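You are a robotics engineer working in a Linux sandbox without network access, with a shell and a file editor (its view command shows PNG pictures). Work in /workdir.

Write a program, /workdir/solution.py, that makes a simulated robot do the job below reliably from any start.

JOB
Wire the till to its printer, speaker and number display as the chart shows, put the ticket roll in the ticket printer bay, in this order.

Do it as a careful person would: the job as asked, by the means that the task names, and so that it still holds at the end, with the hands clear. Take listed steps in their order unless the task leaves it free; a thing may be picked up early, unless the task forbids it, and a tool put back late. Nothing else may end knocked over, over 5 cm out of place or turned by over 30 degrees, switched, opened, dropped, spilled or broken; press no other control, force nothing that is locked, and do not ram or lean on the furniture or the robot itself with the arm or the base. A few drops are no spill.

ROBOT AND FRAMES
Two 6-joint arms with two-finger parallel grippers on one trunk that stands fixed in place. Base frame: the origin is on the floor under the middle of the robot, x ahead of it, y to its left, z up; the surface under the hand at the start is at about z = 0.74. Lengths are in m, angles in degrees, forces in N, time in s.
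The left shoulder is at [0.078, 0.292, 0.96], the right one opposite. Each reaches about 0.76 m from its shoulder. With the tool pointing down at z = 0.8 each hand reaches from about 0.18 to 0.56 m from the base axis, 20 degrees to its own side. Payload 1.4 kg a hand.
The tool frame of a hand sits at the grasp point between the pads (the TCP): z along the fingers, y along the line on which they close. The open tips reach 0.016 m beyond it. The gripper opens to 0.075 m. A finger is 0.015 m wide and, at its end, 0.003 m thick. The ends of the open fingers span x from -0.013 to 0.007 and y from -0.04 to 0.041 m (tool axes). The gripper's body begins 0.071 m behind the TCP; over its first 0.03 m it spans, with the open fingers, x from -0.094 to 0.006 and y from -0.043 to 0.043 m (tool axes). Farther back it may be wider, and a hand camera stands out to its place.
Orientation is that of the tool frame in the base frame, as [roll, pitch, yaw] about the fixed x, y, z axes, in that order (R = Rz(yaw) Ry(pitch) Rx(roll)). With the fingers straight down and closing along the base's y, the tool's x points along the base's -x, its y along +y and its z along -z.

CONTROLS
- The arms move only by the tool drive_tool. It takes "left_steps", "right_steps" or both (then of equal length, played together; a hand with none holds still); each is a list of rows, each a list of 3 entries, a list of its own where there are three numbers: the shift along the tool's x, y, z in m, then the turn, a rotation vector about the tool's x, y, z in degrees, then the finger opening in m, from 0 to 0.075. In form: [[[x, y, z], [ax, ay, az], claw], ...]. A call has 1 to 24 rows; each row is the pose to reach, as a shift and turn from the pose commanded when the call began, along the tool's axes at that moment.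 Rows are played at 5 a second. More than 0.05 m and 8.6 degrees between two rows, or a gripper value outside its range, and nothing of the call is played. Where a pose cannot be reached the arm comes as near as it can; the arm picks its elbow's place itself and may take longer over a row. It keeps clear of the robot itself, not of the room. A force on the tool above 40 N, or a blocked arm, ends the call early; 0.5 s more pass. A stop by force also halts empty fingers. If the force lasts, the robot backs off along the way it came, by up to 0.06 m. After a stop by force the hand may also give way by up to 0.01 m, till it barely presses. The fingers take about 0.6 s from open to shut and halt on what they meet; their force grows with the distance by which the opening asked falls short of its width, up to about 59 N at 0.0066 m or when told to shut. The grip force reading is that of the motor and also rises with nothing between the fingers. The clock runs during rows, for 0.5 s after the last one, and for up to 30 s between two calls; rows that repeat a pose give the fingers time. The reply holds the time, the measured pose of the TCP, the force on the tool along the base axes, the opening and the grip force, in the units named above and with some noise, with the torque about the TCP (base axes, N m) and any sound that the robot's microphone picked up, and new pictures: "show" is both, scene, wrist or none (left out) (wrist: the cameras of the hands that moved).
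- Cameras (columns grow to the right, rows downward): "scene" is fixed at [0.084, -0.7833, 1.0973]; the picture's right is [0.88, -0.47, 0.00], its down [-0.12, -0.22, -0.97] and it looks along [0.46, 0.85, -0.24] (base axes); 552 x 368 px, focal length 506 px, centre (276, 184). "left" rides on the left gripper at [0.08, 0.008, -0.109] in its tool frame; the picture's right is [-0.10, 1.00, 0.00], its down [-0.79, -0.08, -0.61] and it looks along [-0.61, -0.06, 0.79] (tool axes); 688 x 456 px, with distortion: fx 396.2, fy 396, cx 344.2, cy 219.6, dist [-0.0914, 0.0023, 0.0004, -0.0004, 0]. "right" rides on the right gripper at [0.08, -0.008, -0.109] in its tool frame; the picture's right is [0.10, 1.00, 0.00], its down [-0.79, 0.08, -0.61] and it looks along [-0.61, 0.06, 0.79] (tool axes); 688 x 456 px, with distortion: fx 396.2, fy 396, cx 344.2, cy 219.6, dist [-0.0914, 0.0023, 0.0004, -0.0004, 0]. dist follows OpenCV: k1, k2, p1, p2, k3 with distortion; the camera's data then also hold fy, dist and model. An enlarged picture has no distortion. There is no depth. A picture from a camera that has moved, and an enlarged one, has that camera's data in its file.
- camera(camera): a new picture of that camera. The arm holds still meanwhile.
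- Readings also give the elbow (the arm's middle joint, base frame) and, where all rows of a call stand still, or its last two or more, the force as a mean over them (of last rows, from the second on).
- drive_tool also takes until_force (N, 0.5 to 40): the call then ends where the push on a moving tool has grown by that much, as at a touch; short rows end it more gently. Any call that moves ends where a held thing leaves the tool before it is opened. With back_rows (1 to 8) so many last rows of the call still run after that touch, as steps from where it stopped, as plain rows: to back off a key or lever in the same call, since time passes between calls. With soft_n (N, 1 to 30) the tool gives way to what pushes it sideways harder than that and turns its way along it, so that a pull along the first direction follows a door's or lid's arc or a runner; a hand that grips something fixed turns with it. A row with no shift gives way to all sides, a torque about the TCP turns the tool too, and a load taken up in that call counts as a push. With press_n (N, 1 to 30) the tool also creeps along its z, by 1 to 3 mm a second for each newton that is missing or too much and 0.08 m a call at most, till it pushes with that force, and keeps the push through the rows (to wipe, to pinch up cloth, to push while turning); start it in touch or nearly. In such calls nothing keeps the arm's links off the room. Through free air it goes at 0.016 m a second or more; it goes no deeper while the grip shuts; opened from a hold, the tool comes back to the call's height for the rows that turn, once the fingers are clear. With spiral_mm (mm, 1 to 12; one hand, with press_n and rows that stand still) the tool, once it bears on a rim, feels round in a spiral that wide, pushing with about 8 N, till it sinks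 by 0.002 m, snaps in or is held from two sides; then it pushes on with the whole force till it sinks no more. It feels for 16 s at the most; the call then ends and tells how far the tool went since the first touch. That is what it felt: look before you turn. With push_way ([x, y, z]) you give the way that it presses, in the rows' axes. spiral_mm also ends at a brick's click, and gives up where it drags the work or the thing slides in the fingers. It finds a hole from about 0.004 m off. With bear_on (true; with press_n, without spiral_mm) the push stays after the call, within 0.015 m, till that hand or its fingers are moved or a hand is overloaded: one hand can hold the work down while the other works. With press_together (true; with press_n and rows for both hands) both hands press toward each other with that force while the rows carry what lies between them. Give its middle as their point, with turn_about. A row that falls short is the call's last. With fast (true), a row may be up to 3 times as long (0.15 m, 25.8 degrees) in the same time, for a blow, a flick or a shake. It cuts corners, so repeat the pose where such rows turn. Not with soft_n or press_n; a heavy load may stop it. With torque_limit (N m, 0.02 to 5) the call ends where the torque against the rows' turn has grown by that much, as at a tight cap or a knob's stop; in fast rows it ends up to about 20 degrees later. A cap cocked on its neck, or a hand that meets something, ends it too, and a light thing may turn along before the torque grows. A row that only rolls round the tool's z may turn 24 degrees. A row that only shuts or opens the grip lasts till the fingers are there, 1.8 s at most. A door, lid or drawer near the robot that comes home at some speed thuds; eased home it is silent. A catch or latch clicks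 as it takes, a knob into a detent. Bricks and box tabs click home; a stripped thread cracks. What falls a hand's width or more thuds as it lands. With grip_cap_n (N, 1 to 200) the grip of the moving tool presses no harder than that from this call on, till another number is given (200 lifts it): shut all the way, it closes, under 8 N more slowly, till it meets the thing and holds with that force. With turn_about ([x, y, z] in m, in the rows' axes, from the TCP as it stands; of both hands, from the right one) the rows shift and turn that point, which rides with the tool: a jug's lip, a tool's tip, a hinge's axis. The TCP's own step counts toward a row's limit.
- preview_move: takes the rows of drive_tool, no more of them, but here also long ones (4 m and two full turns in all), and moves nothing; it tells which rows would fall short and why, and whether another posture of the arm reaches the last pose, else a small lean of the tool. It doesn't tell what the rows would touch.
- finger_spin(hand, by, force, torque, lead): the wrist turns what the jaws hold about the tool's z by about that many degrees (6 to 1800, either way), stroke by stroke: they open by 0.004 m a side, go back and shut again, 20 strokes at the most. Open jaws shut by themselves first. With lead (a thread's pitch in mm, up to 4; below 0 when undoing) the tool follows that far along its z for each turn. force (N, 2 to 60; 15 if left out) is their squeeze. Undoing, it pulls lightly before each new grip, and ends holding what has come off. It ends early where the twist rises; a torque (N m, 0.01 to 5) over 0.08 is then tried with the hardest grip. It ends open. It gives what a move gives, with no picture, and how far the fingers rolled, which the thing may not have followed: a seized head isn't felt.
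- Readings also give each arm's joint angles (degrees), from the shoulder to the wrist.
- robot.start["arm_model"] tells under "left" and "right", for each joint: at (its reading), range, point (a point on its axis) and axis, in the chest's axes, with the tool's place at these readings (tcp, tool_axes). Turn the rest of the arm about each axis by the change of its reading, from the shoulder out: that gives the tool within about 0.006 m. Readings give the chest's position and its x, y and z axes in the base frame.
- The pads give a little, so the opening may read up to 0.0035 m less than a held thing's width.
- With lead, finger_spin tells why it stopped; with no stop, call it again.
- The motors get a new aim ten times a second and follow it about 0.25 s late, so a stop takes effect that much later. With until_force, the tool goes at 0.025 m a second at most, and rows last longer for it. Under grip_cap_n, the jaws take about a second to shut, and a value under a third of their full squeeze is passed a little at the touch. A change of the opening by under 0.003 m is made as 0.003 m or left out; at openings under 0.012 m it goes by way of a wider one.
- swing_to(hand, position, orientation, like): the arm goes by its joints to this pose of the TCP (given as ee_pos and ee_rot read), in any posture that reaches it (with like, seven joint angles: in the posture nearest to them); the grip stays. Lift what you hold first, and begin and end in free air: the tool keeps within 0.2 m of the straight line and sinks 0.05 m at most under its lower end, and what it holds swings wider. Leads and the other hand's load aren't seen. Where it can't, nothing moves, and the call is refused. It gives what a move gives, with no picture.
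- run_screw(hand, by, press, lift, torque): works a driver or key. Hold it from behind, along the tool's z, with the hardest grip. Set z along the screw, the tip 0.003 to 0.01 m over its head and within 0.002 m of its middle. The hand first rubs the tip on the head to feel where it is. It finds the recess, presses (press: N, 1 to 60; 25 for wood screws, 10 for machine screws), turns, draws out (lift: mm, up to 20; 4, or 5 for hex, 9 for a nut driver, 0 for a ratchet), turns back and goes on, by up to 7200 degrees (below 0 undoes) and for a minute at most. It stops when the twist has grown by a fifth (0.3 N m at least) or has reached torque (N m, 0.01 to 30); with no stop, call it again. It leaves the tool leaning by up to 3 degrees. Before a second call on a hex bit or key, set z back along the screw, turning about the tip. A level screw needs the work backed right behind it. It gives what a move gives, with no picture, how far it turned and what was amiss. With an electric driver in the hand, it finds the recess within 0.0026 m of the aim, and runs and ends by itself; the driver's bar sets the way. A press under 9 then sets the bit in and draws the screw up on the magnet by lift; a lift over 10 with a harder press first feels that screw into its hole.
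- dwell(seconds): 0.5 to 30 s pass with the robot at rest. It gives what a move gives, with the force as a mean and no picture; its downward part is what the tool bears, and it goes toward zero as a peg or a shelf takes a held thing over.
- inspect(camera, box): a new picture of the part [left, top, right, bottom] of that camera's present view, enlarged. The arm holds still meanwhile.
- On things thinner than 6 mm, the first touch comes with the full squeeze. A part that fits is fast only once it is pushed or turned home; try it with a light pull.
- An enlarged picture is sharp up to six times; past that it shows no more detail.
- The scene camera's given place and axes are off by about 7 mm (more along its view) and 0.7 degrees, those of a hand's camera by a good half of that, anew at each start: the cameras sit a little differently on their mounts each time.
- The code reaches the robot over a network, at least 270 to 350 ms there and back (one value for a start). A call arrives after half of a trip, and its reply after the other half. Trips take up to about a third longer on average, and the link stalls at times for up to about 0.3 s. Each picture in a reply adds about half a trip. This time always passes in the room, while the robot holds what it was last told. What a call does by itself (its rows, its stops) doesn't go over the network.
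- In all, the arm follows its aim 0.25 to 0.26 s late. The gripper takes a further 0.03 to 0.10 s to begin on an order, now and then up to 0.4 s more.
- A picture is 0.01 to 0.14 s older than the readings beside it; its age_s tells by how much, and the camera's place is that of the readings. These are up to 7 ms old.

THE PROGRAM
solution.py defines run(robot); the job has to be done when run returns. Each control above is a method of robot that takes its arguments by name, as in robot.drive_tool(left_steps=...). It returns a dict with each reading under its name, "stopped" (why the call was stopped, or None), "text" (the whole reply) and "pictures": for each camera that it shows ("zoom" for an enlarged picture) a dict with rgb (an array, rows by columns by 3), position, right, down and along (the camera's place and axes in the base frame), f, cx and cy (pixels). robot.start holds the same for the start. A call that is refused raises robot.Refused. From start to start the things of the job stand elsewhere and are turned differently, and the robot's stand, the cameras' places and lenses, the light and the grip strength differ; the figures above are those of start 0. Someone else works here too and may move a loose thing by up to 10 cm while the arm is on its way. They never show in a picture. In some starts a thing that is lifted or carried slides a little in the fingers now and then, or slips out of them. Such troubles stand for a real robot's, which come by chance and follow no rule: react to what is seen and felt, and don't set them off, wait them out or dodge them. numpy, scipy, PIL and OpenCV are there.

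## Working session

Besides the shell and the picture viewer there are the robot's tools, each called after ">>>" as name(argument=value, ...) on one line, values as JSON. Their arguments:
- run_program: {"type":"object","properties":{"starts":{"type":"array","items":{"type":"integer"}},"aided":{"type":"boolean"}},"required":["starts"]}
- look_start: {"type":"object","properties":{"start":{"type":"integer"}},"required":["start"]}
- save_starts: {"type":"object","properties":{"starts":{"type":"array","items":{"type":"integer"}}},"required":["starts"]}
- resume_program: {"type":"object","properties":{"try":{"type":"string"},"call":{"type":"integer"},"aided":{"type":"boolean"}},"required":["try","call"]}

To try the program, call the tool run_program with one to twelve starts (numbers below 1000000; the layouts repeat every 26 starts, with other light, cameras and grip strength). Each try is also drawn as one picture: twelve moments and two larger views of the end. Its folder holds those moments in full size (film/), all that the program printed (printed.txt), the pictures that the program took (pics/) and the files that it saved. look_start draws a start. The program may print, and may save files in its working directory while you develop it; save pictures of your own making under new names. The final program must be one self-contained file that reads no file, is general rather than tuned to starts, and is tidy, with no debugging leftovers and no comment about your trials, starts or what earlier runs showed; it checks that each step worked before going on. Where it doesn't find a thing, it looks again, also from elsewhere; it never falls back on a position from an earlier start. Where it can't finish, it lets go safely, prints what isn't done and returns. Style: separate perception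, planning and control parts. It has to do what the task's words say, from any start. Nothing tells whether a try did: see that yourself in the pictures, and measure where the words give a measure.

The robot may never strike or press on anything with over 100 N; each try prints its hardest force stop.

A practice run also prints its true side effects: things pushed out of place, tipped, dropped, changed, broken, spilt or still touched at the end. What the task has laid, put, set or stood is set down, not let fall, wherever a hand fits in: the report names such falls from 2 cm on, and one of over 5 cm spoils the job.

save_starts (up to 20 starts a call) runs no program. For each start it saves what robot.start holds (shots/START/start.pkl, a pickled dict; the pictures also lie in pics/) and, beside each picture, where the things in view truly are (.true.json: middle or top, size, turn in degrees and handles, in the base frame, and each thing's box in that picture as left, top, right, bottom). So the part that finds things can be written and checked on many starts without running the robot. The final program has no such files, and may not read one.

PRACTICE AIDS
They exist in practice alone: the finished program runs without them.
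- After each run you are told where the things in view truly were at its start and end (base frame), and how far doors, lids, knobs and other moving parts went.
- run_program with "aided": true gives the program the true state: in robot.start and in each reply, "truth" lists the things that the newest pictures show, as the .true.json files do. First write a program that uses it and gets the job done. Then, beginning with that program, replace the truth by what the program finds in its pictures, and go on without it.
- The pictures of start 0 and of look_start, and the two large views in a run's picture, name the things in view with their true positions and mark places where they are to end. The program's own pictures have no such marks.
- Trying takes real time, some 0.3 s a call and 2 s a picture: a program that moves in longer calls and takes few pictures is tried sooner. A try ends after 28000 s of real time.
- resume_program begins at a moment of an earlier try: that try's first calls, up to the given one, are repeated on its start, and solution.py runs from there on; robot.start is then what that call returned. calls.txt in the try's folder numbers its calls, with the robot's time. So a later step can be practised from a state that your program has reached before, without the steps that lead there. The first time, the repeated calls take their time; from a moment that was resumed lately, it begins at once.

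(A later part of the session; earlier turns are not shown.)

```bash
cd /workdir && cat src/40_world.py src/50_outlines.py
```

```text
def match_fingertip(picture, tool, side, opening, reach):
    """Seeks a finger's end against a lighter ground; gives its tip in the tool frame and its pixel."""
    corners = finger_end(side, opening)
    outline = picture.pixels(carry(tool, corners))
    tip = corners[:4].mean(axis=0)
    expected = picture.pixels(carry(tool, tip))
    scale = picture.focal[0] * MM / np.linalg.norm(tip - CAMERA_AT)
    low, size = np.round(expected - np.array([8, 4]) * scale), np.round(np.array([16, 13]) * scale).astype(int)
    model = np.ones(size[::-1] * 4, np.float32)
    hull = cv2.convexHull(np.round((((outline - low) + 0.5) * 4 - 0.5) * 16).astype(np.int32))
    cv2.fillConvexPoly(model, hull, 0.0, shift=4)
    model = cv2.GaussianBlur(cv2.resize(model, tuple(size.tolist()), interpolation=cv2.INTER_AREA), (0, 0), 0.7)
    pad = int(reach * scale)
    grid = np.stack(np.meshgrid(*[np.arange(-pad, n + pad) for n in size]), axis=-1) + low
    found = peak(cv2.matchTemplate(picture.sample(picture.rgb.max(axis=2), grid), model, cv2.TM_CCOEFF_NORMED))
    if found is None or found[1] < 0.88:
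        return None
    return tip, expected + found[0] - pad


def yellowness(picture):
    rgb = cv2.GaussianBlur(picture.rgb, (0, 0), 1.5) + 1
    cast = np.median(rgb / rgb.mean(axis=2, keepdims=True), axis=(0, 1))
    rgb = rgb / cast
    brightness = rgb.max(axis=2)
    return (rgb[..., :2].min(axis=2) - rgb[..., 2]) / (brightness + 10), brightness / np.median(brightness)


def find_row(pictures):
    """Rough pose of the row of devices: where the cream, yellow and black boxes fit the colours best."""
    maps = []
    for picture in pictures:
        yellow, bright = yellowness(picture)
        cream, gold, dark = (yellow > 0.13) & (yellow < 0.47), yellow >= 0.47, (bright < 0.62) & (yellow < 0.13)
        grey = ~(cream | gold | dark)
        black = 0.5 * dark - 0.7 * grey
        looks = {"till": 1.0 * cream - grey, "speaker": 2.0 * gold - grey, "printer": black, "display": black}
        maps.append({d: cv2.GaussianBlur(m.astype(np.float32), (0, 0), 3) for d, m in looks.items()})
    inner = {}
    for device, boxes in SOLIDS.items():
        box = np.add(boxes[0], np.tile([0.012, -0.012], 3))
        counts = (4, 4, 2) if device == "till" else (2, 2, 3)
        lines = [np.linspace(box[2 * i], box[2 * i + 1], n) for i, n in enumerate(counts)]
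        inner[device] = np.array(list(itertools.product(*lines))) + (0, ROW[device], 0)

    def best(xs, ys, headings):
        places = np.array([(x, y, 0) for x in xs for y in ys])
        results = []
        for heading in headings:
            score = np.zeros(len(places))
            for (picture, looks), device in itertools.product(zip(pictures, maps), DEVICES):
                points = places[:, None] + carry(level_frame(0, 0, heading), inner[device])
                pixels = picture.pixels(points)
                seen = picture.holds(pixels) & ((points - picture.pose[:3, 3]) @ picture.pose[:3, 2] > 0.05)
                score += (picture.sample(looks[device], pixels) * seen).sum(axis=1)
            results.append((score.max(), *places[score.argmax(), :2], heading))
        return max(results)

    _, x, y, heading = best(np.arange(0.2, 0.8, 0.025), np.arange(-0.6, 0.6, 0.025), np.arange(-72, 73, 8) * DEG)
    near = np.linspace(-1, 1, 9)
    score, x, y, heading = best(x + 0.03 * near, y + 0.03 * near, heading + 10 * DEG * near)
    return level_frame(x, y, heading), score


class Bearings:
    """One hand's estimate of where the devices stand, and of how it and its camera differ from their readings.

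    An iterated Kalman filter over the devices' places, the joints' steady offsets, their play, which
    changes as the arm moves, and the error of the camera's mount. An offset of the first joint only
    turns all that this hand sees and does alike, so it is left at zero.
    """
    SPREADS = {"offset": np.array([0.01, 1.5, 1.5, 3.5, 1.5, 1.5]) * DEG,
               "play": np.array([0.28, 0.15, 0.15, 0.25, 0.25, 0.35]) * DEG,
               "mount": np.array([7 * MM, 5 * MM, 8 * MM, 0.5 * DEG, 0.5 * DEG, 0.5 * DEG]),
               **{device: np.array([0.03, 0.04, 8 * DEG]) for device in DEVICES}}

    def __init__(self, kinematics, row):
        self.kinematics = kinematics
        ends = np.cumsum([len(s) for s in self.SPREADS.values()])
        self.part = {name: np.arange(end - len(s), end) for (name, s), end in zip(self.SPREADS.items(), ends)}
        self.state = np.zeros(ends[-1])
        self.covariance = np.diag(np.concatenate(list(self.SPREADS.values())) ** 2)
        self.joints = self.read = self.slip = None
        self.found, self.studied = set(), set()
        self.fingers_seen = False
        for device in DEVICES:
            self.expect(device, row @ frame(None, (0, ROW[device], 0)))

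    def expect(self, device, pose):
        """Forgets what is known of a device, but for a rough place."""
        self.state[self.part[device]] = (*pose[:2, 3], heading_of(pose))
        self.blend(device, 0.0, self.SPREADS[device])
        self.found.discard(device)
        self.studied.discard(device)

    def learn_from(self, other):
        for device in other.found - self.found:
            self.expect(device, other.device(device))

    def blend(self, name, keep, spread):
        """Keeps a share of what is known about a part of the state and adds fresh uncertainty."""
        part, keep = self.part[name], np.broadcast_to(keep, len(spread))
        self.covariance[part] *= keep[:, None]
        self.covariance[:, part] *= keep
        self.covariance[part, part] += np.square(spread)

    def note_reading(self, read, joints):
        if self.joints is not None:
            keep = np.exp(-np.abs(joints - self.joints) / (0.5 * DEG))
            self.state[self.part["play"]] *= keep
            self.blend("play", keep, self.SPREADS["play"] * np.sqrt(1 - keep ** 2))
        self.read, self.joints = read, joints
        self.slip = read @ inverse(self.kinematics.chain(joints)[0])

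    def device(self, name, state=None):
        return level_frame(*(self.state if state is None else state)[self.part[name]])

    def socket(self, port):
        """Frame at the mouth of a socket, x pointing into it."""
        area = FACES[port.device].sockets[port.lead.device]
        return self.device(port.device) @ frame(None, face_points(np.add(area[:2], area[2:]) / 2, SOCKET_PROUD))

    def seat(self):
        """The roll's pose in the printer's bay."""
        return self.device("printer") @ frame(None, ROLL_SEAT)

    def clearance(self, points):
        """Distance of each point from the nearest device; negative inside one."""
        distances = []
        for device, boxes in SOLIDS.items():
            local = carry(inverse(self.device(device)), points)
            distances += [box_distance(local, box) for box in boxes]
        return np.min(distances, axis=0)

    def hides(self, eye, points):
        """Whether a device stands between the eye and each point."""
        return self.clearance(np.linspace(eye + 0 * points, points, 60)).min(axis=0) < 0

    def joint_errors(self, state=None):
        state = self.state if state is None else state
        return state[self.part["offset"]] + state[self.part["play"]]

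    def tool(self, state=None):
        """Where the hand truly is."""
        return self.slip @ self.kinematics.chain(self.joints + self.joint_errors(state))[0]

    def mounted(self, on_tool, state=None):
        """Where a camera truly is that is said to sit thus on the tool."""
        state = self.state if state is None else state
        pivot = frame(None, CAMERA_AT)
        return self.tool(state) @ nudged(pivot, state[self.part["mount"]]) @ inverse(pivot) @ on_tool

    def camera(self, picture, state=None):
        return self.mounted(inverse(self.read) @ picture.read_pose, state)

    def solve(self, picture, sightings, noise, start):
        """The state and covariance that best explain sightings (owner, point, pixel), and who agrees."""
        owners = np.array([s[0] for s in sightings])
        points, pixels = (np.array([s[i] for s in sightings]) for i in (1, 2))
        noise = np.where(owners == "tool", 2 * noise, noise)[:, None]
        active = np.concatenate([part for name, part in self.part.items() if name not in DEVICES or name in owners])
        state = start.copy()

        def misfit(values):
            trial = state.copy()
            trial[active] = values
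            placed = np.empty_like(points)
            for owner in set(owners):
                pose = self.tool(trial) if owner == "tool" else self.device(owner, trial)
                placed[owners == owner] = carry(pose, points[owners == owner])
            return ((picture.pixels(placed, self.camera(picture, trial)) - pixels) / noise).ravel()

        prior = np.linalg.inv(self.covariance)
        for tolerance in (100, 30, 10, 4, 2.5, 2.5):
            error, slope = jacobian(misfit, state[active])
            distance = np.linalg.norm(error.reshape(-1, 2), axis=1)
            weight = np.repeat(1 / (1 + (distance / tolerance) ** 2) ** 2, 2)
            information, pull = prior.copy(), prior @ (state - self.state)
            information[np.ix_(active, active)] += slope.T @ (slope * weight[:, None])
            pull[active] += slope.T @ (weight * error)
            state -= np.linalg.solve(information, pull)
        return state, np.linalg.inv(information), distance < 4

    def doubts(self, picture):
        """For each device, how far it may be from where this camera expects it."""
        def places(state):
            view = inverse(self.camera(picture, state))
            return np.concatenate([carry(view @ self.device(d, state), (0, 0, SOCKET_V * MM)) for d in DEVICES])

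        slopes = np.split(jacobian(places, self.state)[1], len(DEVICES))
        return {d: np.sqrt(np.linalg.eigvalsh(s @ self.covariance @ s.T)[-1]) for d, s in zip(DEVICES, slopes)}

    def search(self, picture, device):
        """Sightings of a device's labels, sought widely and at several distances."""
        best = []
        for depth, twist in itertools.product(np.arange(-0.06, 0.061, 0.02), (-8 * DEG, 0, 8 * DEG)):
            pose = nudged(self.device(device), (depth, 0, 0, 0, 0, twist))
            found = [match_area(picture, device, pose, area, 60, 0.6) for area in FACES[device].landmarks]
            found = [f for f in found if f and f[2] > 0.66]
            best = max(best, found, key=lambda group: sum(f[2] - 0.5 for f in group))
        return [(device, *f[:2]) for f in best]

    def sightings(self, picture, state, device, areas, reach, least_score, least_scale):
        pose = self.device(device, state)
        matches = [match_area(picture, device, pose, area, reach, least_scale) for area in areas]
        return [(device, *match[:2]) for match in matches if match and match[2] > least_score]

    def fingertips(self, picture, opening):
        if opening < OPEN - 0.5 * MM or not picture.lens.any():
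            return []
        tips = [match_fingertip(picture, self.tool(), side, OPEN, 3 if self.fingers_seen else 16) for side in (-1, 1)]
        return [("tool", *tip) for tip in tips] if all(tips) else []

    def observe(self, picture, opening):
        """Takes in a picture of the hand's camera and sets its pose. Gives the marks that it confirmed."""
        self.blend("till", 1.0, np.array([0.3 * MM, 0.3 * MM, 0.05 * DEG]))
        state = self.state
        picture.pose = self.camera(picture)
        noise = 0.25 if picture.lens.any() else 0.4
        tips, doubts, rough = self.fingertips(picture, opening), self.doubts(picture), []
        for device in DEVICES:
            if doubts[device] < 6 * MM:
                rough += self.sightings(picture, state, device, FACES[device].landmarks, 16, 0.66, 0.6)
            elif picture.lens.any():
                rough += self.search(picture, device)
        sure = {device for device in DEVICES if doubts[device] < 2 * MM}
        if rough:
            state = self.solve(picture, tips + rough, 1.5 * picture.focal[0] / 400, state)[0]
        for reach, slack in ((3.4, 3), (1.6, 1)):
            picture.pose, seen = self.camera(picture, state), list(tips)
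            for device in sure | {s[0] for s in rough}:
                letters = self.sightings(picture, state, device, FACES[device].letters, reach, 0.8, 1.1)
                if len(letters) >= 5 or device in sure:
                    seen += letters + self.sightings(picture, state, device, FACES[device].marks, reach, 0.8, 1.1)
            if not seen:
                picture.pose = self.camera(picture)
                return []
            state, covariance, agree = self.solve(picture, seen, noise * slack, state)
        self.state, self.covariance = state, (covariance + covariance.T) / 2
        picture.pose = self.camera(picture)
        seen = [s for s, ok in zip(seen, agree) if ok]
        self.fingers_seen |= sum(s[0] == "tool" for s in seen) == 2
        self.found |= {device for device in DEVICES if sum(s[0] == device for s in seen) >= 5}
        return [s for s in seen if s[0] != "tool"]

    def glimpse(self, picture, port, opening, reach):
        """Takes in what shows of a socket's label between the shut fingers. Tells whether it was made out."""
        device, pose, to_tool = port.device, self.device(port.device), inverse(self.tool())
        area = FACES[device].sockets[port.lead.device]
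        places = (area[0] + area[2]) / 2 + np.arange(-20, 20, 0.5)
        rows = LABEL_V - 7, LABEL_V + 6.5
        free = [past_fingers(carry(to_tool @ pose, face_points(np.c_[places, np.full(len(places), v)])),
                             carry(to_tool, picture.pose[:3, 3]), opening, 0.7 * MM) for v in rows]
        places = places[free[0] & free[1]]
        if len(places) < 10:
            return False
        match = match_glimpse(picture, device, pose, (places[0], rows[0], places[-1], rows[1]), reach)
        if match is None or match[2] < 0.85:
            return False
        self.state, self.covariance, _ = self.solve(picture, [(device, *match[:2])], 0.5, self.state)
        picture.pose = self.camera(picture)
        picture.marks.append((device, *match[:2]))
        return True

    def read_bay(self, picture):
        """Takes in the word on the floor of the printer's bay. Tells whether it was made out."""
        self.blend("printer", 1.0, np.array([2 * MM, 2 * MM, 0.5 * DEG]))
        state = self.state
        for areas, reach in ((FACES["bay"].landmarks, 14), (FACES["bay"].letters, 2.5)):
            picture.pose, floor = self.camera(picture, state), self.device("printer", state) @ BAY_FLOOR
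            matches = [match_area(picture, "bay", floor, area, reach) for area in areas]
            seen = [("printer", carry(BAY_FLOOR, match[0]), match[1]) for match in matches if match and match[2] > 0.7]
            if 2 * len(seen) <= len(areas):
                picture.pose = self.camera(picture)
                return False
            state, covariance, _ = self.solve(picture, seen, 0.4, state)
        self.state, self.covariance = state, (covariance + covariance.T) / 2
        picture.pose = self.camera(picture)
        picture.marks += seen
        return True


# ======================================================================================
# Perception: plugs
# ======================================================================================

def tint(picture, colour):
    """How much more of the colour each pixel has than grey, cream or yellow would."""
    red, green, blue = np.moveaxis(picture.rgb, 2, 0)
    return {"blue": lambda: blue - np.maximum(red, green),
            "green": lambda: green - np.maximum(red, blue),
            "red": lambda: 0.7 * (red - 2 * green + np.minimum(green, blue))}[colour]()


def tinted(picture, colour):
    """The tint as a share of the brightness."""
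    return tint(picture, colour) / (picture.rgb.max(axis=2) + 12)


def hull_outline(corners, eye, rounding, spacing):
    """Points and outward normals along the outline of a rounded convex body, as seen from the eye."""
    ahead = unit(corners.mean(axis=0) - eye)
    across = unit(np.cross(ahead, np.eye(3)[np.abs(ahead).argmin()]))
    local = (corners - eye) @ np.c_[across, np.cross(ahead, across), ahead]
    order = cv2.convexHull((local[:, :2] / local[:, 2:]).astype(np.float32), returnPoints=False).ravel()
    starts, ends = corners[order], corners[np.roll(order, -1)]
    sides = unit(np.cross(starts - eye, ends - eye))
    sides *= -np.sign(sides @ ahead)[:, None]
    points, normals = [], []
    for start, end, before, side in zip(starts, ends, np.roll(sides, 1, axis=0), sides):
        bend = int(rounding * np.linalg.norm(side - before) / spacing + 0.5)
        run = int(np.linalg.norm(np.cross(end - start, ahead)) / spacing + 0.5)
        points += [np.tile(start, (bend, 1)), np.linspace(start, end, 2 * run + 1)[1::2]]
        normals += [unit(np.linspace(before, side, 2 * bend + 1)[1::2]), np.tile(side, (run, 1))]
    points, normals = np.vstack(points), np.vstack(normals)
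    return points + rounding * normals, normals


def plug_outline(lead, eye):
    """Points and outward normals along the outline of a plug's body and boot, in its frame."""
    r = lead.rounding
    core = box_corners((r - lead.length, -r, r - lead.width / 2, lead.width / 2 - r,
                        r - lead.height / 2, lead.height / 2 - r))
    body, body_normals = hull_outline(core, eye, r, 0.7 * MM)
    share = np.linspace(0, 1, 12)
    axis = np.outer(-lead.length - share * lead.boot, (1, 0, 0))
    radii = np.interp(share, (0, 1), lead.boot_radii)
    stub = np.vstack([axis, axis[-1] - np.outer(np.arange(1, 6), (1.5 * MM, 0, 0))])
    off_stub = np.linalg.norm(np.cross(unit(body - eye)[:, None], stub - eye), axis=2)
    free = (off_stub > np.pad(radii, (0, 5), "edge") + 0.7 * MM).all(axis=1)
    side = unit(np.cross((1, 0, 0), eye))
    boot_normals = np.repeat([side, -side], len(axis) - 2, axis=0)
    boot = np.tile(axis[1:-1], (2, 1)) + boot_normals * np.tile(radii[1:-1], 2)[:, None]
    depth = np.linalg.norm(body - eye, axis=1).mean()
    beyond = (eye + unit(boot - eye) * depth) @ body_normals.T - np.sum(body * body_normals, axis=1)
    clear = beyond.max(axis=1) > 1.0 * MM
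    return np.vstack([body[free], boot[clear]]), np.vstack([body_normals[free], boot_normals[clear]])


def seek_edges(picture, image, pixels, ways, reach, least_step):
    """How far along each way (pixels) the image falls most steeply, and whether it does so clearly."""
    step = max(0.5, reach / 12)
    offsets = np.arange(-reach - 3 * step, reach + 3.01 * step, step)
    lines = picture.sample(image, pixels[:, None] + offsets[:, None] * ways[:, None])
    fall = -ndimage.gaussian_filter1d(lines, 1.6, axis=1, order=1, mode="nearest")
    nearness = np.exp(-0.5 * (offsets / reach) ** 2)
    at = np.clip((fall * nearness).argmax(axis=1), 1, len(offsets) - 2)
    rows = np.arange(len(at))
    before, best, after = fall[rows, at - 1], fall[rows, at], fall[rows, at + 1]
    fine = 0.5 * (before - after) / np.minimum(before - 2 * best + after, -1e-9)
    inner, outer = lines[rows, np.maximum(at - 4, 0)], lines[rows, np.minimum(at + 4, len(offsets) - 1)]
    clear = (inner - outer > least_step) & (np.abs(fine) < 1) & picture.holds(pixels, margin=2)
    return offsets[at] + np.clip(fine, -1, 1) * step, clear, inner, outer


def fit_outline(picture, outline, edges, pose, spread, reaches, guess=None):
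    """Moves a body until its outline lies on the picture's edges.

    outline(pose) gives its points and normals, edges(pixels, ways, reach) the offsets of the edges
    and which were found. The body is taken to lie within the spread (a step's six parts) of the
    pose. Gives its pose and the share of the outline that the picture confirms.
    """
    step = np.zeros(6) if guess is None else gap(pose, guess)
    share = 0.0
    for reach in reaches:
        placed = nudged(pose, step)
        points, normals = outline(placed)
        pixels = picture.pixels(carry(placed, points))
        ways = picture.pixels(carry(placed, points + normals * MM)) - pixels
        scale = np.median(np.linalg.norm(ways, axis=1))
        ways = unit(ways)
        offsets, found = edges(pixels, ways, max(reach / MM * scale, 1.5))
        if found.sum() < 10:
            return placed, 0.0
        points, ways, goals = points[found], ways[found], (pixels + ways * offsets[:, None])[found]
        noise = 0.3 + 0.1 * scale

        def misfit(trial):
            return np.sum((picture.pixels(carry(nudged(pose, trial), points)) - goals) * ways, axis=1) / noise

        for slack in (0.6, 0.3):
            error, slope = jacobian(misfit, step)
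            weight = 1 / (1 + (error / max(slack * reach / MM * scale / noise, 1.0)) ** 2) ** 2
            information = slope.T @ (slope * weight[:, None]) + np.diag(spread ** -2.0)
            step = step - np.linalg.solve(information, slope.T @ (weight * error) + step / spread ** 2)
        share = (np.abs(misfit(step)) < 2).sum() / len(found)
    return nudged(pose, step), share


def fit_plug(picture, lead, pose, spread, reach, guess=None, fingers=None):
    """Fits a plug's outline; fingers gives the hand's pose and opening where it holds the plug."""
    image = cv2.GaussianBlur(tint(picture, lead.colour), (0, 0), 0.6)

    def outline(placed):
        points, normals = plug_outline(lead, carry(inverse(placed), picture.pose[:3, 3]))
        if fingers is None:
            return points, normals
        to_tool = inverse(fingers[0])
        free = past_fingers(carry(to_tool @ placed, points), carry(to_tool, picture.pose[:3, 3]), fingers[1], 0.0)
        return points[free], normals[free]

    def edges(pixels, ways, reach):
        offsets, clear, inner, outer = seek_edges(picture, image, pixels, ways, reach, 3)
        level = np.clip(0.15 * np.percentile(inner, 85), 3, 7)
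        coloured = inner > (level if fingers is None else -25)
        return offsets, clear & coloured & (inner - outer > level) & (outer < 0.6 * np.maximum(inner, 0))

    reaches = np.geomspace(reach, 0.7 * MM, 5)
    return fit_outline(picture, outline, edges, pose, spread, reaches, guess)


LYING_SPREAD = np.array([0.02, 0.02, 1.5 * MM, 2 * DEG, 2 * DEG, 30 * DEG])
NEAR_SPREAD = np.array([8 * MM, 8 * MM, 4 * MM, 2 * DEG, 2 * DEG, 8 * DEG])
HELD_SPREAD = np.array([4 * MM, 2 * MM, 3 * MM, 1.5 * DEG, 6 * DEG, 1.5 * DEG])


def levelled(pose):
    return level_frame(*pose[:2, 3], heading_of(pose), pose[2, 3])


def lying_plugs(picture, lead, bearings):
    """The poses of the lead's plugs that lie on the table."""
    level, eye = TABLE_Z + lead.height / 2, picture.pose[:3, 3]
    mask = cv2.GaussianBlur(tinted(picture, lead.colour), (0, 0), 0.8) > 0.2
    mask = cv2.morphologyEx(mask.astype(np.uint8), cv2.MORPH_CLOSE, np.ones((3, 3), np.uint8))
    inside = cv2.distanceTransform(mask, cv2.DIST_L2, 5)
    rows, columns = np.nonzero(inside > 2)
    depth = (picture.on_level(np.c_[columns, rows], level) - eye) @ picture.pose[:3, 2]
    thick = np.zeros(mask.shape, bool)
    thick[rows, columns] = (inside[rows, columns] * depth / picture.focal[0] > 4.6 * MM) & (depth < 0.7)
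    labels, count = ndimage.label(thick)
    soft = cv2.GaussianBlur(mask.astype(np.float32), (0, 0), 1.0)
    neck = np.outer(np.linspace(0.2, 1.2, 6) * -lead.boot - lead.length, (1, 0, 0))
    plugs = []
    for row, column in ndimage.center_of_mass(thick, labels, np.arange(1, count + 1)):
        middle = picture.on_level((column, row), level)
        if bearings.hides(eye, middle):
            continue
        poses = [level_frame(*middle[:2], heading, level) @ frame(None, -lead.middle)
                 for heading in np.arange(0, 360, 12) * DEG]
        scores = []
        for pose in poses:
            points, normals = plug_outline(lead, carry(inverse(pose), eye))
            bands = points + normals * np.array([-1.5 * MM, 1.5 * MM])[:, None, None]
            scores.append(np.subtract(*picture.sample(soft, picture.pixels(carry(pose, bands))).mean(axis=1)))
        peaks = [i for i in np.argsort(scores)[::-1] if scores[i] >= max(0.25, *np.roll(scores, 1 - i)[:3])]
        fits = [fit_plug(picture, lead, poses[i], LYING_SPREAD, 4 * MM) for i in peaks[:3]]
        fits = [(share, pose) for pose, share in fits if share > 0.65 and abs(pose[2, 3] - level - 2 * MM) < 9 * MM
                and picture.sample(soft, picture.pixels(carry(pose, neck[None]))).mean() > 0.6]
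        if fits:
            plugs.append(levelled(max(fits, key=lambda fit: fit[0])[1]))
    return plugs


def plug_near(picture, lead, pose):
    """The pose of a lying plug if it is seen close to this one, else None."""
    def fit(x, y):
        return fit_plug(picture, lead, pose, NEAR_SPREAD, 4 * MM, nudged(pose, (x, y, 0, 0, 0, 0)))

    plug, share = fit(0, 0)
    if share < 0.7:
        starts = itertools.product(np.array([-12, 0, 12]) * MM, np.array([-12, -6, 0, 6, 12]) * MM)
        plug, share = max(itertools.starmap(fit, starts), key=lambda entry: entry[1])
    return levelled(plug) if share > 0.6 else None


def lead_points(picture, lead):
    """Points on the table that show the lead's colour."""
    rows, columns = np.nonzero(cv2.GaussianBlur(tinted(picture, lead.colour), (0, 0), 0.8)[::2, ::2] > 0.2)
    return picture.on_level(2 * np.c_[columns, rows], TABLE_Z + 3 * MM)


def held_plug(picture, lead, tool, held, opening):
    """The pose of a plug in the fingers, in the tool frame, sought round the last known one; or None."""
    def fit(step):
        pose, share = fit_plug(picture, lead, last, HELD_SPREAD, 2.5 * MM, nudged(last, step), (tool, opening))
        return share - 0.04 * np.linalg.norm(gap(last, pose) / HELD_SPREAD), pose

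    last = tool @ held
    score, pose = fit(np.zeros(6))
    if score < 0.75:
        slips = itertools.product((-5 * MM, 0, 5 * MM), (-3 * MM, 0, 3 * MM), (-12 * DEG, 0, 12 * DEG))
        score, pose = max((fit((x, 0, z, 0, pitch, 0)) for x, z, pitch in slips), key=lambda entry: entry[0])
    return inverse(tool) @ pose if score > 0.55 else None
```

```bash
cd /workdir && cat src/55_roll.py src/86_loading.py dev/logger.py dev/build.sh dev/dbg.sh dev/mv.sh dev/ed.py; cut -c1-170 src/20_models.py | grep -v '^ *"[A-Z0-9]": ' | head -150
```

```text
# ======================================================================================
# Perception: the ticket roll
# ======================================================================================

ROLL_SPREAD = np.array([0.02, 0.02, 3 * MM, 2 * DEG, 0.01 * DEG, 25 * DEG])
HELD_ROLL_SPREAD = np.array([6 * MM, 0.5 * MM, 6 * MM, 0.3 * DEG, 0.01 * DEG, 0.3 * DEG])


def whiteness(picture, bearings):
    """Each pixel's weakest colour, as a multiple of that of the table."""
    rgb = cv2.GaussianBlur(picture.rgb, (0, 0), 0.7) + 1
    pixels = np.mgrid[0:picture.size[0]:16, 0:picture.size[1] // 3:8].reshape(2, -1).T
    points = picture.on_level(pixels, TABLE_Z)
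    bare = (box_distance(carry(inverse(bearings.device("printer")), points), TABLE_TOP) < 0) \
        & ~bearings.hides(picture.pose[:3, 3], points)
    columns, rows = (pixels[bare] if bare.sum() > 40 else pixels).T
    return (rgb / np.median(rgb[rows, columns], axis=0)).min(axis=2)


def roll_outline(picture, pose):
    """Points and normals along the roll's edges: its outline, and the rim and core of the side that shows."""
    eye = carry(inverse(pose), picture.pose[:3, 3])
    points, normals = hull_outline(ROLL_RIMS, eye, 0.0, 2 * MM)
    if abs(eye[1]) - ROLL_WIDTH / 2 < 0.2 * np.linalg.norm(eye):
        return points, normals
    side = np.array([0, np.sign(eye[1]), 0])
    ring = np.insert(disc_outline(0, 0, 2, 72), 1, 0, axis=1)
    rim, core = ring[ring @ unit(eye * (1, 0, 1)) > 0.35], ring[::4]
    on_side = np.vstack([rim * ROLL_RADIUS, core * ROLL_CORE]) + side * ROLL_WIDTH / 2
    along = np.cross(np.vstack([rim, core]), side)
    across = unit(np.cross(along, on_side - eye))
    across *= -np.sign(np.sum(across * np.vstack([rim, core]), axis=1))[:, None]
    return np.vstack([points, on_side]), np.vstack([normals, across])


def place_roll(picture, white, pose):
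    """Shifts the roll on its level to where its edges best meet the picture's. Gives that pose and a score."""
    points, normals = roll_outline(picture, pose)
    shifts = np.array(list(itertools.product(*[np.arange(-24, 25, 3) * MM] * 2, [0])))
    inner, outer = (picture.sample(white, picture.pixels(carry(pose, points + normals * step) + shifts[:, None]))
                    for step in (-2 * MM, 2 * MM))
    scores = np.clip((inner - outer) / 0.25, -0.5, 1).mean(axis=1)
    return shifted(pose, shifts[scores.argmax()]), scores.max()


def bright_edges(picture, white, pixels, ways, reach):
    offsets, clear, inner, _ = seek_edges(picture, white, pixels, ways, reach, 0.1)
    return offsets, clear & (inner > 0.6)


def any_edges(picture, white, pixels, ways, reach):
    """Edges with the brighter side on either hand, as in the hand's shadow the roll can be the darker."""
    (down, falls, high, low), (up, rises, top, bottom) = (
        seek_edges(picture, sign * np.log(white), pixels, ways, reach, 0.09) for sign in (1, -1))
    falls &= ~rises | (high - low > 0.5 * (top - bottom))
    return np.where(falls, down, up), falls | rises


def standing_roll(picture, bearings):
    """The pose of the roll where it stands on its rim on the table or on its holder, or None."""
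    level, eye = TABLE_Z + ROLL_RADIUS + 3 * MM, picture.pose[:3, 3]
    white = whiteness(picture, bearings)
    mask = ndimage.binary_fill_holes(white > 1.25)
    inside = cv2.distanceTransform(np.pad(mask, 1).astype(np.uint8), cv2.DIST_L2, 5)[1:-1, 1:-1]
    labels, count = ndimage.label((inside > 8) & (inside > 0.85 * ndimage.maximum_filter(inside, 31)))
    fits = []
    for row, column in ndimage.center_of_mass(inside, labels, np.arange(1, count + 1)):
        middle = picture.on_level((column, row), level)
        radius = inside[int(row), int(column)] * ((middle - eye) @ picture.pose[:3, 2]) / picture.focal[0]
        off_table = box_distance(carry(inverse(bearings.device("printer")), middle), TABLE_TOP) > 0.05
        if not 0.012 < radius < 0.04 or np.linalg.norm(middle - eye) > 0.7 or off_table or bearings.hides(eye, middle):
            continue
        places = [place_roll(picture, white, level_frame(*middle[:2], heading, level))
                  for heading in np.arange(0, 180, 12) * DEG]
        places.sort(key=lambda place: -place[1])
        fits += [fit_outline(picture, partial(roll_outline, picture), partial(bright_edges, picture, white), pose,
                             ROLL_SPREAD, np.geomspace(4 * MM, 1.2 * MM, 5)) for pose, score in places[:3] if score > 0.3]
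    fits = [(pose, share) for pose, share in fits if share > 0.66 and abs(pose[2, 3] - level) < 0.035]
    return levelled(max(fits, key=lambda fit: fit[1])[0]) if fits else None


def roll_near(picture, bearings, opening, pose, spread=ROLL_SPREAD):
    """The roll's pose if it is seen close to this one, else None."""
    eye, to_tool = picture.pose[:3, 3], inverse(bearings.tool())

    def outline(placed):
        points, normals = roll_outline(picture, placed)
        spots = carry(placed, points)
        free = (picture.holds(picture.pixels(spots), margin=4) & ~bearings.hides(eye, spots)
                & past_fingers(carry(to_tool, spots), carry(to_tool, eye), opening, 0.0))
        return (points[free], normals[free]) if free.sum() > 30 else (points, normals)

    edges = partial(any_edges, picture, whiteness(picture, bearings))
    fits = [fit_outline(picture, outline, edges, pose, spread, np.geomspace(reach, 1.2 * MM, 5))
            for reach in (8 * MM, 4 * MM)]
    pose, share = max(fits, key=lambda fit: fit[1])
    return pose if share > 0.62 else None


class Loading:
    """One hand's work on the ticket roll."""

    def __init__(self, arm):
        self.arm, self.planner, self.bearings = arm, arm.planner, arm.bearings
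        self.held = None

    def holding(self):
        span = ROLL_WIDTH if abs(self.held[1, 1]) > 0.7 else 2 * ROLL_RADIUS
        return self.arm.opening == 0 and -5 * MM < self.arm.reading("width") - span < 2 * MM

    def see(self, picture, roll, spread=ROLL_SPREAD):
        return roll_near(picture, self.bearings, self.arm.reading("width"), roll, spread)

    def free_grip(self, roll, grips):
        """The first of the grips that the hand has a way to, or None."""
        return next((g for g in grips if self.arm.way_to(nudged(roll @ g, BACK_OFF), then=[roll @ g])), None)

    def pick(self, roll, grip):
        """Closes in on the roll by sight, grips it and lifts it."""
        arm = self.arm
        arm.go(nudged(roll @ grip, BACK_OFF))
        for look, share in enumerate((0.4, 0.0, 0.0)):
            seen = self.see(arm.look(), roll)
            if seen is not None:
                roll = levelled(seen)
            elif look == 0:
                raise Trouble("the roll is not before the fingers")
            if np.linalg.norm(gap(arm.pose, roll @ grip)[:3]) < 2.5 * MM:
                break
            arm.follow([nudged(roll @ grip, share * BACK_OFF)], 0.02)
        self.held = inverse(grip)
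        self.held[::2, 3] = carry(inverse(arm.pose), roll[:3, 3])[::2]
        arm.set_fingers(0.0)
        if not self.holding():
            raise Trouble("the fingers did not close on the roll")
        self.planner.bench.roll, arm.cargo = None, carry(self.held, ROLL_RIMS)
        arm.follow([shifted(arm.pose, 0.025 * UP)], 0.01)

    def release(self):
        self.arm.set_fingers(OPEN)
        self.held, self.arm.cargo = None, np.zeros((0, 3))
        self.arm.follow([shifted(nudged(self.arm.pose, 0.6 * BACK_OFF), 0.015 * UP)], 0.015)

    def spots_for(self, grip):
        """Poses in which the hand can stand the roll with this grip, and then take it by its sides."""
        return (spot for spot in self.planner.roll_spots()
                if self.planner.can_take_roll(spot @ grip) and self.planner.roll_grips(spot, side_grip))

    def stand_aside(self):
        """Stands the held roll on the table."""
        arm = self.arm
        for spot in self.spots_for(inverse(self.held)):
            pose = spot @ inverse(self.held)
            if arm.way_to(shifted(pose, HOVER * UP), then=[pose]):
                arm.go(shifted(pose, HOVER * UP), 0.025)
                arm.follow([shifted(pose, -2 * MM * UP)], 0.008)
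                self.release()
                self.planner.bench.roll = spot
                return
        raise Trouble("there is no place to stand the roll")

    def restand(self, roll):
        """Moves a roll whose sides the hand cannot take to a better place."""
        grips = (grip for grip in self.planner.roll_grips(roll, girth_grip) if any(True for _ in self.spots_for(grip)))
        grip = self.free_grip(roll, grips)
        if grip is None:
            raise Trouble(f"the {self.arm.hand} hand cannot take the roll")
        self.pick(roll, grip)
        self.stand_aside()

    def sight(self):
        """Looks at the roll in the fingers, and at what shows of the printer's labels past it."""
        arm = self.arm
        picture = arm.look()
        if not self.holding():
            raise Trouble("the roll has left the fingers")
        self.bearings.read_bay(picture)
        roll = self.see(picture, arm.pose @ frame(None, self.held[:3, 3]), HELD_ROLL_SPREAD)
        if roll is not None:
            self.held[::2, 3] = carry(inverse(arm.pose), roll[:3, 3])[::2]

    def hand_at(self, tilt, place):
        """The hand's pose with the roll at this place in the frame of its seat."""
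        return self.bearings.seat() @ frame(tool_axes(0, tilt), place) @ frame(None, -self.held[:3, 3])

    def place(self):
        """Where the roll is in the frame of its seat."""
        return carry(inverse(self.bearings.seat()) @ self.arm.pose, self.held[:3, 3])

    def before_bay(self, tilt):
        """The hand's pose, level with the roll over the bay, from which the printer's label shows below the roll."""
        over, printer = self.hand_at(tilt, (0, 0, OVER_BAY)), self.bearings.device("printer")
        ahead, _, height = carry(inverse(printer) @ over, CAMERA_AT)
        return shifted(over, -printer[:3, 0] * (ahead + (height - LABEL_V * MM) * np.tan(tilt + 15 * DEG)))

    def line_up(self, tilt, side):
        for _ in range(3):
            self.arm.follow([self.hand_at(tilt, (0, side, OVER_BAY))], 0.02)
            self.sight()
            if np.linalg.norm(self.place()[:2] - (0, side)) < 1.5 * MM:
                return

    def lower(self):
        """Takes the roll to the bay and sets it down there, trying to either side if it meets a wall."""
        arm, inside = self.arm, BAY_DEPTH - 0.012
        tilt = next((t for t in self.planner.loading_tilts() if arm.way_to(
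            self.before_bay(t), then=[self.hand_at(t, (0, 0, height)) for height in (OVER_BAY, 0)])), None)
        if tilt is None:
            raise Trouble(f"the {arm.hand} hand cannot reach the bay")
        arm.go(self.before_bay(tilt), 0.025)
        self.sight()
        for side in np.array([0, 0, 3.5, -3.5, 7, -7]) * MM:
            self.line_up(tilt, side)
            arm.follow([self.hand_at(tilt, (0, side, inside))], 0.006)
            if self.place()[2] < inside + 4.5 * MM:
                arm.follow([self.hand_at(tilt, (0, side, -2 * MM))], 0.005)
                if self.place()[2] < 5 * MM:
                    return self.release()
        raise Trouble("the roll does not go down into the bay")

    def seated(self):
        """Whether the roll is seen to stand in the bay."""
        picture, seat = self.arm.look(), self.bearings.seat()
        roll = self.see(picture, seat)
        return roll is not None and np.linalg.norm(gap(seat, roll) * (1, 1, 1, 0.03, 0.03, 0.03)) < 0.012

    def load(self, roll):
        """Puts the roll in the bay, or else where it can be taken better. Tells whether it stands in the bay."""
        self.arm.set_fingers(OPEN)
        grip = self.free_grip(roll, self.planner.roll_grips(roll, side_grip))
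        if grip is None:
            self.restand(roll)
            return False
        self.pick(roll, grip)
        self.lower()
        return self.seated()

    def let_go(self):
        """After trouble: stands the roll on the table if it is still held, and lifts the hand."""
        if self.held is not None and self.holding():
            self.arm.follow([shifted(self.arm.pose, UP * max(OVER_BAY - self.place()[2], 0))], 0.015)
            self.stand_aside()
        else:
            self.release()

import pickle,os,time,traceback
np.set_printoptions(suppress=True,linewidth=200,precision=1)
U=np.array([MM]*3+[DEG]*3)
_dbg=open('debug.txt','w');_R=[None];_print=print
def dbg(*a):
    _print(f'[{len(_R[0].log)-1 if _R[0] else 0}]',*a,file=_dbg,flush=True)
def print(*a):
    _print(f'[{len(_R[0].log)-1}]',*a);dbg('>>>',*a)
class Logged:
    def __init__(s,robot):
        s.robot=robot;s.start=robot.start;s.Refused=robot.Refused;s.log=[robot.start];_R[0]=s;s.truth=robot.start.get('truth')
    def __getattr__(s,name):
        f=getattr(s.robot,name)
        def call(**kw):
            t0=time.time();r=f(**kw);q=dict(r);q['call']=(name,kw);q['wall']=time.time()-t0
            q['pictures']={c:dict(d,rgb=cv2.imencode('.jpg',d['rgb'],[1,97,cv2.IMWRITE_JPEG_SAMPLING_FACTOR,cv2.IMWRITE_JPEG_SAMPLING_FACTOR_444])[1]) for c,d in (r.get('pictures') or {}).items()}
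            s.log.append(q)
            if r.get('pictures'): s.truth=r.get('truth')
            t=[l for l in r['text'].split('\n') if l.startswith('heard')]
            if t or r.get('stopped'): dbg('   !',t,r.get('stopped'))
            return r
        return call
    def save(s): pickle.dump(s.log,open('log.pkl','wb'))
def bgr(P): return np.ascontiguousarray(P.rgb[...,::-1].astype(np.uint8))
def dots(im,px,col=(0,255,255),r=1):
    for p in px:
        if np.abs(p).max()<5000: cv2.circle(im,(int(round(p[0]*16)),int(round(p[1]*16))),int(r*16),col,-1,cv2.LINE_AA,4)
def draw_plug(im,P,lead,pose,col=(0,255,255),r=1):
    pts,_=plug_outline(lead,carry(inverse(pose),P.pose[:3,3]))
    dots(im,P.pixels(carry(pose,pts)),col,r)
    dots(im,P.pixels(carry(pose,[[lead.tip,0,0]])),(255,0,255),2*r)
_last=[None,None]
def snap(P,lead=None,poses=(),pts=None,r=1):
    if _last[0] is not P: _last[:]=[P,bgr(P)];P.no=len(_R[0].log)-1
    im=_last[1]
    dots(im,[m[2] for m in getattr(P,'marks',[])],(0,255,0),1.5)
    for pose in poses: draw_plug(im,P,lead,pose,r=r)
    if pts is not None: dots(im,P.pixels(pts),r=r)
    cv2.imwrite(f'v{P.no:04d}.jpg',im,[1,88])
def hook(owner,name):
    def deco(g):
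        d=globals() if owner is None else None
        f=d[name] if d else getattr(owner,name)
        def w(*a,**k): return g(f,*a,**k)
        if d: d[name]=w
        else: setattr(owner,name,w)
    return deco
def xyh(p): return '(%.0f,%.0f,%.1f,h%.0f)'%(*p[:3,3]*1000,heading_of(p)/DEG)
def true_plug(lead,near):
    T=[t for t in (_R[0].truth or []) if t['name']==lead.colour+' plug']
    if not T: return ''
    t=min(T,key=lambda t:np.linalg.norm(t['centre']-near));return f"true {t['centre']} {t['yaw']} {t['tilt']}"
@hook(Arm,'take_in')
def _(f,s,data):
    t=time.process_time();P=f(s,data);snap(P)
    dbg(f'  pic {s.hand[0]}',{d:sum(m[0]==d for m in P.marks) for d in DEVICES if any(m[0]==d for m in P.marks)},'%.1fs'%(time.process_time()-t));return P
@hook(None,'lying_plugs')
def _(f,P,lead,B):
    r=f(P,lead,B);snap(P,lead,r,r=0.6);dbg('  lying',lead.colour,[xyh(p) for p in r]);return r
@hook(None,'fit_plug')
def _(f,P,lead,pose,spread,*a,**k):
    r=f(P,lead,pose,spread,*a,**k)
    if spread is NEAR_SPREAD: snap(P,lead,[r[0]]);dbg('  near',xyh(r[0]),'%.2f'%r[1],true_plug(lead,r[0][:3,3]))
    P.share=r[1];return r
@hook(None,'held_plug')
def _(f,P,lead,tool,held,w):
    P.args=(lead.colour,P.pose,tool,held,w);_R[0].log[-1]['held_args']=P.args
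    r=f(P,lead,tool,held,w);snap(P,lead,[tool@(held if r is None else r)])
    dbg('  held',None if r is None else gap(held,r)/U,'%.2f'%P.share);return r
@hook(Bearings,'glimpse')
def _(f,s,P,*a):
    r=f(s,P,*a);snap(P)
    if not r: dbg('  glimpse failed')
    return r
@hook(Plugging,'sight')
def _(f,s,wide):
    f(s,wide);dbg(' SIGHT',gap(s.socket,s.arm.pose@s.held@frame(None,s.lead.point))/U,true_plug(s.lead,s.arm.pose[:3,3]))
@hook(Plugging,'push')
def _(f,s,depth,force,asides=((0,0),),**k):
    try: return f(s,depth,force,asides,**k)
    finally: dbg(' PUSH %.0f %.0fN'%(depth/MM,force),np.array(asides[-1])/MM,len(asides),'->',gap(s.socket,s.arm.pose@s.held@frame(None,s.lead.point))/U,'f',np.array(s.arm.reply.get(s.arm.hand+'_mean force',s.arm.reading('force'))))
@hook(Plugging,'pick')
def _(f,s,plug,grip):
    dbg('PICK',s.arm.hand,s.port,xyh(plug),'tilt %.0f'%(np.arcsin(grip[0,2])/DEG))
    try: f(s,plug,grip)
    finally:
        if s.held is not None: dbg(' picked w',s.arm.reading('width'),gap(inverse(grip),s.held)/U)
@hook(Plugging,'relay')
def _(f,s,plug):
    dbg('RELAY');r=f(s,plug);dbg(' laid',xyh(r));return r
@hook(Arm,'study')
def _(f,s,port):
    dbg('STUDY',s.hand,port);f(s,port);B=s.bearings
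    dbg(' device',xyh(B.device(port.device)),'off',B.state[B.part['offset']]/DEG,'mount',B.state[B.part['mount']]/U)
def true_roll():
    return [(t['centre'],t['yaw'],t['tilt']) for t in (_R[0].truth or []) if t['name']=='ticket roll']
@hook(None,'standing_roll')
def _(f,P,B):
    r=f(P,B)
    if r is not None: snap(P,pts=carry(r,roll_outline(P,r)[0]))
    dbg('  standing',None if r is None else xyh(r),true_roll());return r
@hook(None,'fit_outline')
def _(f,P,*a,**k):
    r=f(P,*a,**k);P.fits=getattr(P,'fits',[])+[r];return r
@hook(None,'roll_near')
def _(f,P,B,w,pose,*a,**k):
    r=f(P,B,w,pose,*a,**k);q,sh=max(P.fits[-2:],key=lambda t:t[1]);snap(P,pts=carry(q,roll_outline(P,q)[0]))
    dbg('  roll near',xyh(q),gap(pose,q)/U,np.array([t[1]*100 for t in P.fits[-2:]]),true_roll());return r
@hook(Bearings,'read_bay')
def _(f,s,P):
    a=inverse(s.tool())@s.seat();r=f(s,P);snap(P);dbg('  bay',r,gap(a,inverse(s.tool())@s.seat())/U);return r
@hook(Loading,'pick')
def _(f,s,roll,grip):
    dbg('ROLL PICK',xyh(roll),'girth' if abs(grip[1,1])<.7 else 'side','tilt %.0f'%(np.arccos(-grip[2,2])/DEG));return f(s,roll,grip)
@hook(Loading,'place')
def _(f,s):
    r=f(s);dbg('  roll at',r/MM,'held',s.held[:3,3]/MM,'w',s.arm.reading('width'),'f',s.arm.reading('force'),'tilt %.0f'%(np.arccos(-s.arm.pose[2,2])/DEG));return r
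@hook(None,'run')
def _(f,robot):
    robot=Logged(robot);t=time.time()
    try: f(robot)
    except Exception: dbg(traceback.format_exc());raise
    finally: robot.save();print('real time %.0f cpu %.0f'%(time.time()-t,time.process_time()))
#!/bin/bash
# usage: build.sh [tail.py]
cd /workdir; cat src/*.py $@ > solution.py; python -m py_compile solution.py && wc -l solution.py
#!/bin/bash
# dbg.sh run from to
awk -v a=$2 -v b=$3 -F'[][]' '$2>=a && $2<=b' /workdir/runs/$1/debug.txt | grep -v "  pic " | cut -c1-${4:-170}
#!/bin/bash
# mv.sh run cols scale n1 n2 ...
r=$1;c=$2;s=$3;shift 3; python /workdir/dev/montage.py /workdir/dev/m0.png $c $s $(printf "/workdir/runs/$r/v%04d.jpg " $@)
def sub(f,a,b,n=1):
    f='/workdir/src/'+f if '/' not in f else f
    s=open(f).read(); assert s.count(a)>=1,(f,a); assert n==0 or s.count(a)==1,('multi',f,a); open(f,'w').write(s.replace(a,b))
def cut(f,a,b,new):
    "replace from a up to (not incl.) b; b=None: to end"
    f='/workdir/src/'+f if '/' not in f else f
    s=open(f).read(); assert s.count(a)==1,(f,a,s.count(a)); i=s.index(a); j=len(s) if b is None else s.index(b,i+1)
    open(f,'w').write(s[:i]+new+s[j:])


# ======================================================================================
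# Models of the things
# ======================================================================================

# Bold capitals of the printed labels, 100 units high: advance, then outline and holes as x y pairs.
GLYPHS = {
          "31 16 50 16 65 20 75 33 78 50 75 67 65 79 47 84 31 84"),
          "27 50 30 33 40 20 56 15 73 20 83 33 86 50 83 67 73 80 56 85 40 80 30 67"),
          "31 51 53 51 65 55 71 67 66 79 52 84 31 84"),
          "31 54 58 54 71 58 76 69 71 80 58 84 31 84"),
              "70 98 82 90 89 75 68 73 62 83 48 87 33 84 28 74 33 66 47 61 71 55 85 46 91 30 87 13 74 2 48 -1 "
              "25 1 11 11"),
                "70 61 74 76 69 91 57 99",
          "40 45 51 41 56 29 52 17 40 13 29 17 25 29 30 41", "40 87 50 83 53 73 50 63 40 59 31 63 28 73 31 83"),
}


def box_outline(u, v, width, height):
    return np.array([(-1, -1), (-1, 1), (1, 1), (1, -1)]) * (width / 2, height / 2) + (u, v)


def disc_outline(u, v, diameter, corners=32):
    angles = np.arange(corners) * 2 * np.pi / corners
    return np.c_[np.cos(angles), np.sin(angles)] * diameter / 2 + (u, v)


def lettering(word, u, v, width, height):
    """The outlines of each letter of a word whose middle is at (u, v)."""
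    letters, pen = [], 0
    for letter in word:
        advance, *outlines = GLYPHS[letter]
        letters.append([np.array(o.split(), float).reshape(-1, 2) + (pen, 0) for o in outlines])
        pen += advance
    left, right = letters[0][0][:, 0].min(), letters[-1][0][:, 0].max()
    scale = (width / (right - left), height / 100)
    return [[(o - ((left + right) / 2, 50)) * scale + (u, v) for o in letter] for letter in letters]


@dataclass(eq=False)
class Face:
    """What is printed on the side of a device that carries its sockets.

    Places are in mm: u to the right of the face's middle, v above the table. The device's frame
    stands at u = v = 0, with x pointing into the device.
    """
    paint: float
    ink: float
    shapes: list = field(default_factory=list)
    marks: list = field(default_factory=list)
    letters: list = field(default_factory=list)
    landmarks: list = field(default_factory=list)
    sockets: dict = field(default_factory=dict)

    def add(self, outlines, shade, margin=None):
        """Prints a shape; with a margin, it also becomes a mark to measure by."""
        self.shapes.append((outlines, shade))
        if margin is not None:
            corners = np.vstack(outlines)
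            self.marks.append((*(corners.min(0) - margin), *(corners.max(0) + margin)))

    def add_word(self, word, u, v, width, height):
        for letter in lettering(word, u, v, width, height):
            self.add(letter, self.ink, margin=1.4)
            self.letters.append(self.marks.pop())

    def add_socket(self, name, u, label):
        """Prints a socket and its label, given as (offset, width, height)."""
        size, (offset, width, height) = SOCKET_SIZES[name], label
        outline = box_outline if len(size) == 2 else disc_outline
        self.add([outline(u, SOCKET_V, *np.add(size, 2 * SOCKET_RIM))], 150, margin=0.8)
        self.add([outline(u, SOCKET_V, *size)], 30)
        self.sockets[name] = self.marks[-1]
        self.add_word(name.upper(), u + offset, LABEL_V, width, height)
        self.landmarks.append((u - width / 2 - 3, SOCKET_V - 8, u + width / 2 + 3, LABEL_V + 7))


SOCKET_SIZES = {"printer": (12.6, 9.2), "speaker": (4.4,), "display": (6.4,)}
SOCKET_RIM, SOCKET_PROUD, SOCKET_V, LABEL_V = 0.8, 0.3, 45.0, 65.7


def make_faces():
    till, printer, speaker, display = Face(180, 35), Face(50, 240), Face(160, 35), Face(48, 230)
    till.add_socket("printer", -90, label=(0.0, 53.0, 8.6))
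    till.add_socket("display", 20, label=(0.0, 53.5, 8.9))
    till.add_socket("speaker", 100, label=(-0.25, 54.35, 7.9))
    for vents in np.split(np.linspace(-126.4, 127.3, 36), 12):
        till.add([box_outline(u, 15.55, 2.4, 17) for u in vents], 50, margin=2.2)
    printer.add_socket("printer", 0, label=(0.2, 53.8, 8.6))
    speaker.add_socket("speaker", 0, label=(-0.05, 54.25, 7.9))
    for columns in np.split(np.linspace(-27, 27, 8), 4):
        for rows in np.split(84 + 7.48 * np.arange(6), 3):
            speaker.add([disc_outline(u, v, 3.7) for u in columns for v in rows], 35, margin=1.8)
    display.add_socket("display", 0, label=(0.2, 53.5, 8.9))
    display.add([box_outline(0, 113, 88, 58)], 22)
    for digit in lettering("88", -0.15, 112.65, 61.6, 39.5):
        display.add(digit, 100, margin=1.5)
    bay = Face(100, 30, landmarks=[(-19.0, -7.0, 19.0, 7.0)])
    bay.add_word("ROLL", 0, 0, 33.2, 8.6)
    return {"till": till, "printer": printer, "speaker": speaker, "display": display, "bay": bay}


FACES = make_faces()
DEVICES = ("till", "printer", "speaker", "display")


def face_points(uv, proud=0.0):
    """Places on a face, in mm, as points in the device's frame."""
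    uv = np.asarray(uv, float)
    return np.stack([np.full(uv.shape[:-1], -proud), -uv[..., 0], uv[..., 1]], axis=-1) * MM


# Boxes (near x, far x, right y, left y, bottom z, top z) in each device's frame.
SOLIDS = {
    "till": [(0, 0.32, -0.145, 0.145, 0, 0.083), (0.014, 0.14, -0.125, 0.125, 0.083, 0.137),
             (0.16, 0.30, -0.13, 0.13, 0.083, 0.095)],
    "printer": [(0, 0.115, -0.0525, 0.0525, 0, 0.105)],
    "speaker": [(0, 0.07, -0.0425, 0.0425, 0, 0.139)],
    "display": [(0, 0.04, -0.0525, 0.0525, 0, 0.149)],
}
# The part of the table on which things may lie, in the printer's frame.
TABLE_TOP = (-0.27, 0.1, -0.75, 0.33, -0.01, 0.06)
# How far to the left of the till each device roughly stands; this only guides the search for it.
ROW = {"till": 0.0, "printer": 0.255, "speaker": -0.235, "display": -0.37}

OPEN = 0.075
CAMERA_AT = np.array([0.08, 0.0, -0.109])
# Sections through the end of a finger: z, front x, back x, thickness.
FINGER_END = ((0.016, -0.004, 0.005, 0.0028), (0.004, -0.0145, 0.0052, 0.0052), (-0.006, -0.023, 0.0055, 0.007))
# A finger seen from the side (x, z), and boxes round the gripper, the wrist and the camera.
FINGER_PROFILE = ((0.0055, -0.071), (0.0055, -0.02), (0.005, 0.016), (-0.004, 0.016), (-0.032, -0.017),
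                  (-0.05, -0.038), (-0.068, -0.046), (-0.094, -0.05), (-0.094, -0.071))
HAND_BLOCKS = ((-0.094, 0.006, -0.043, 0.043, -0.101, -0.071), (-0.1, 0.01, -0.045, 0.045, -0.135, -0.101),
               (-0.125, 0.0, -0.045, 0.045, -0.2, -0.135), (0.068, 0.091, -0.02, 0.02, -0.124, -0.101))


def finger_end(side, opening):
    """Corners of the end of the finger on the +y (side 1) or -y (side -1) side, in the tool frame."""
    return np.array([(x, side * (opening / 2 + y), z) for z, front, back, thickness in FINGER_END
                     for x in (front, back) for y in (0, thickness)])


def past_fingers(points, eye, opening, margin):
    """Which points the eye sees clear of nearly shut fingers; all in the tool frame."""
    x, y, z = np.moveaxis(np.linspace(points, eye, 60), 2, 0)
    front = np.interp(-z, *np.array([(-z, x) for x, z in FINGER_PROFILE[3:8]]).T)
    within = (np.abs(y) > opening / 2 - margin) & (x > front - margin) & (x < 0.0055 + margin) & (z < 0.016 + margin)
    return ~within.any(axis=0)
```

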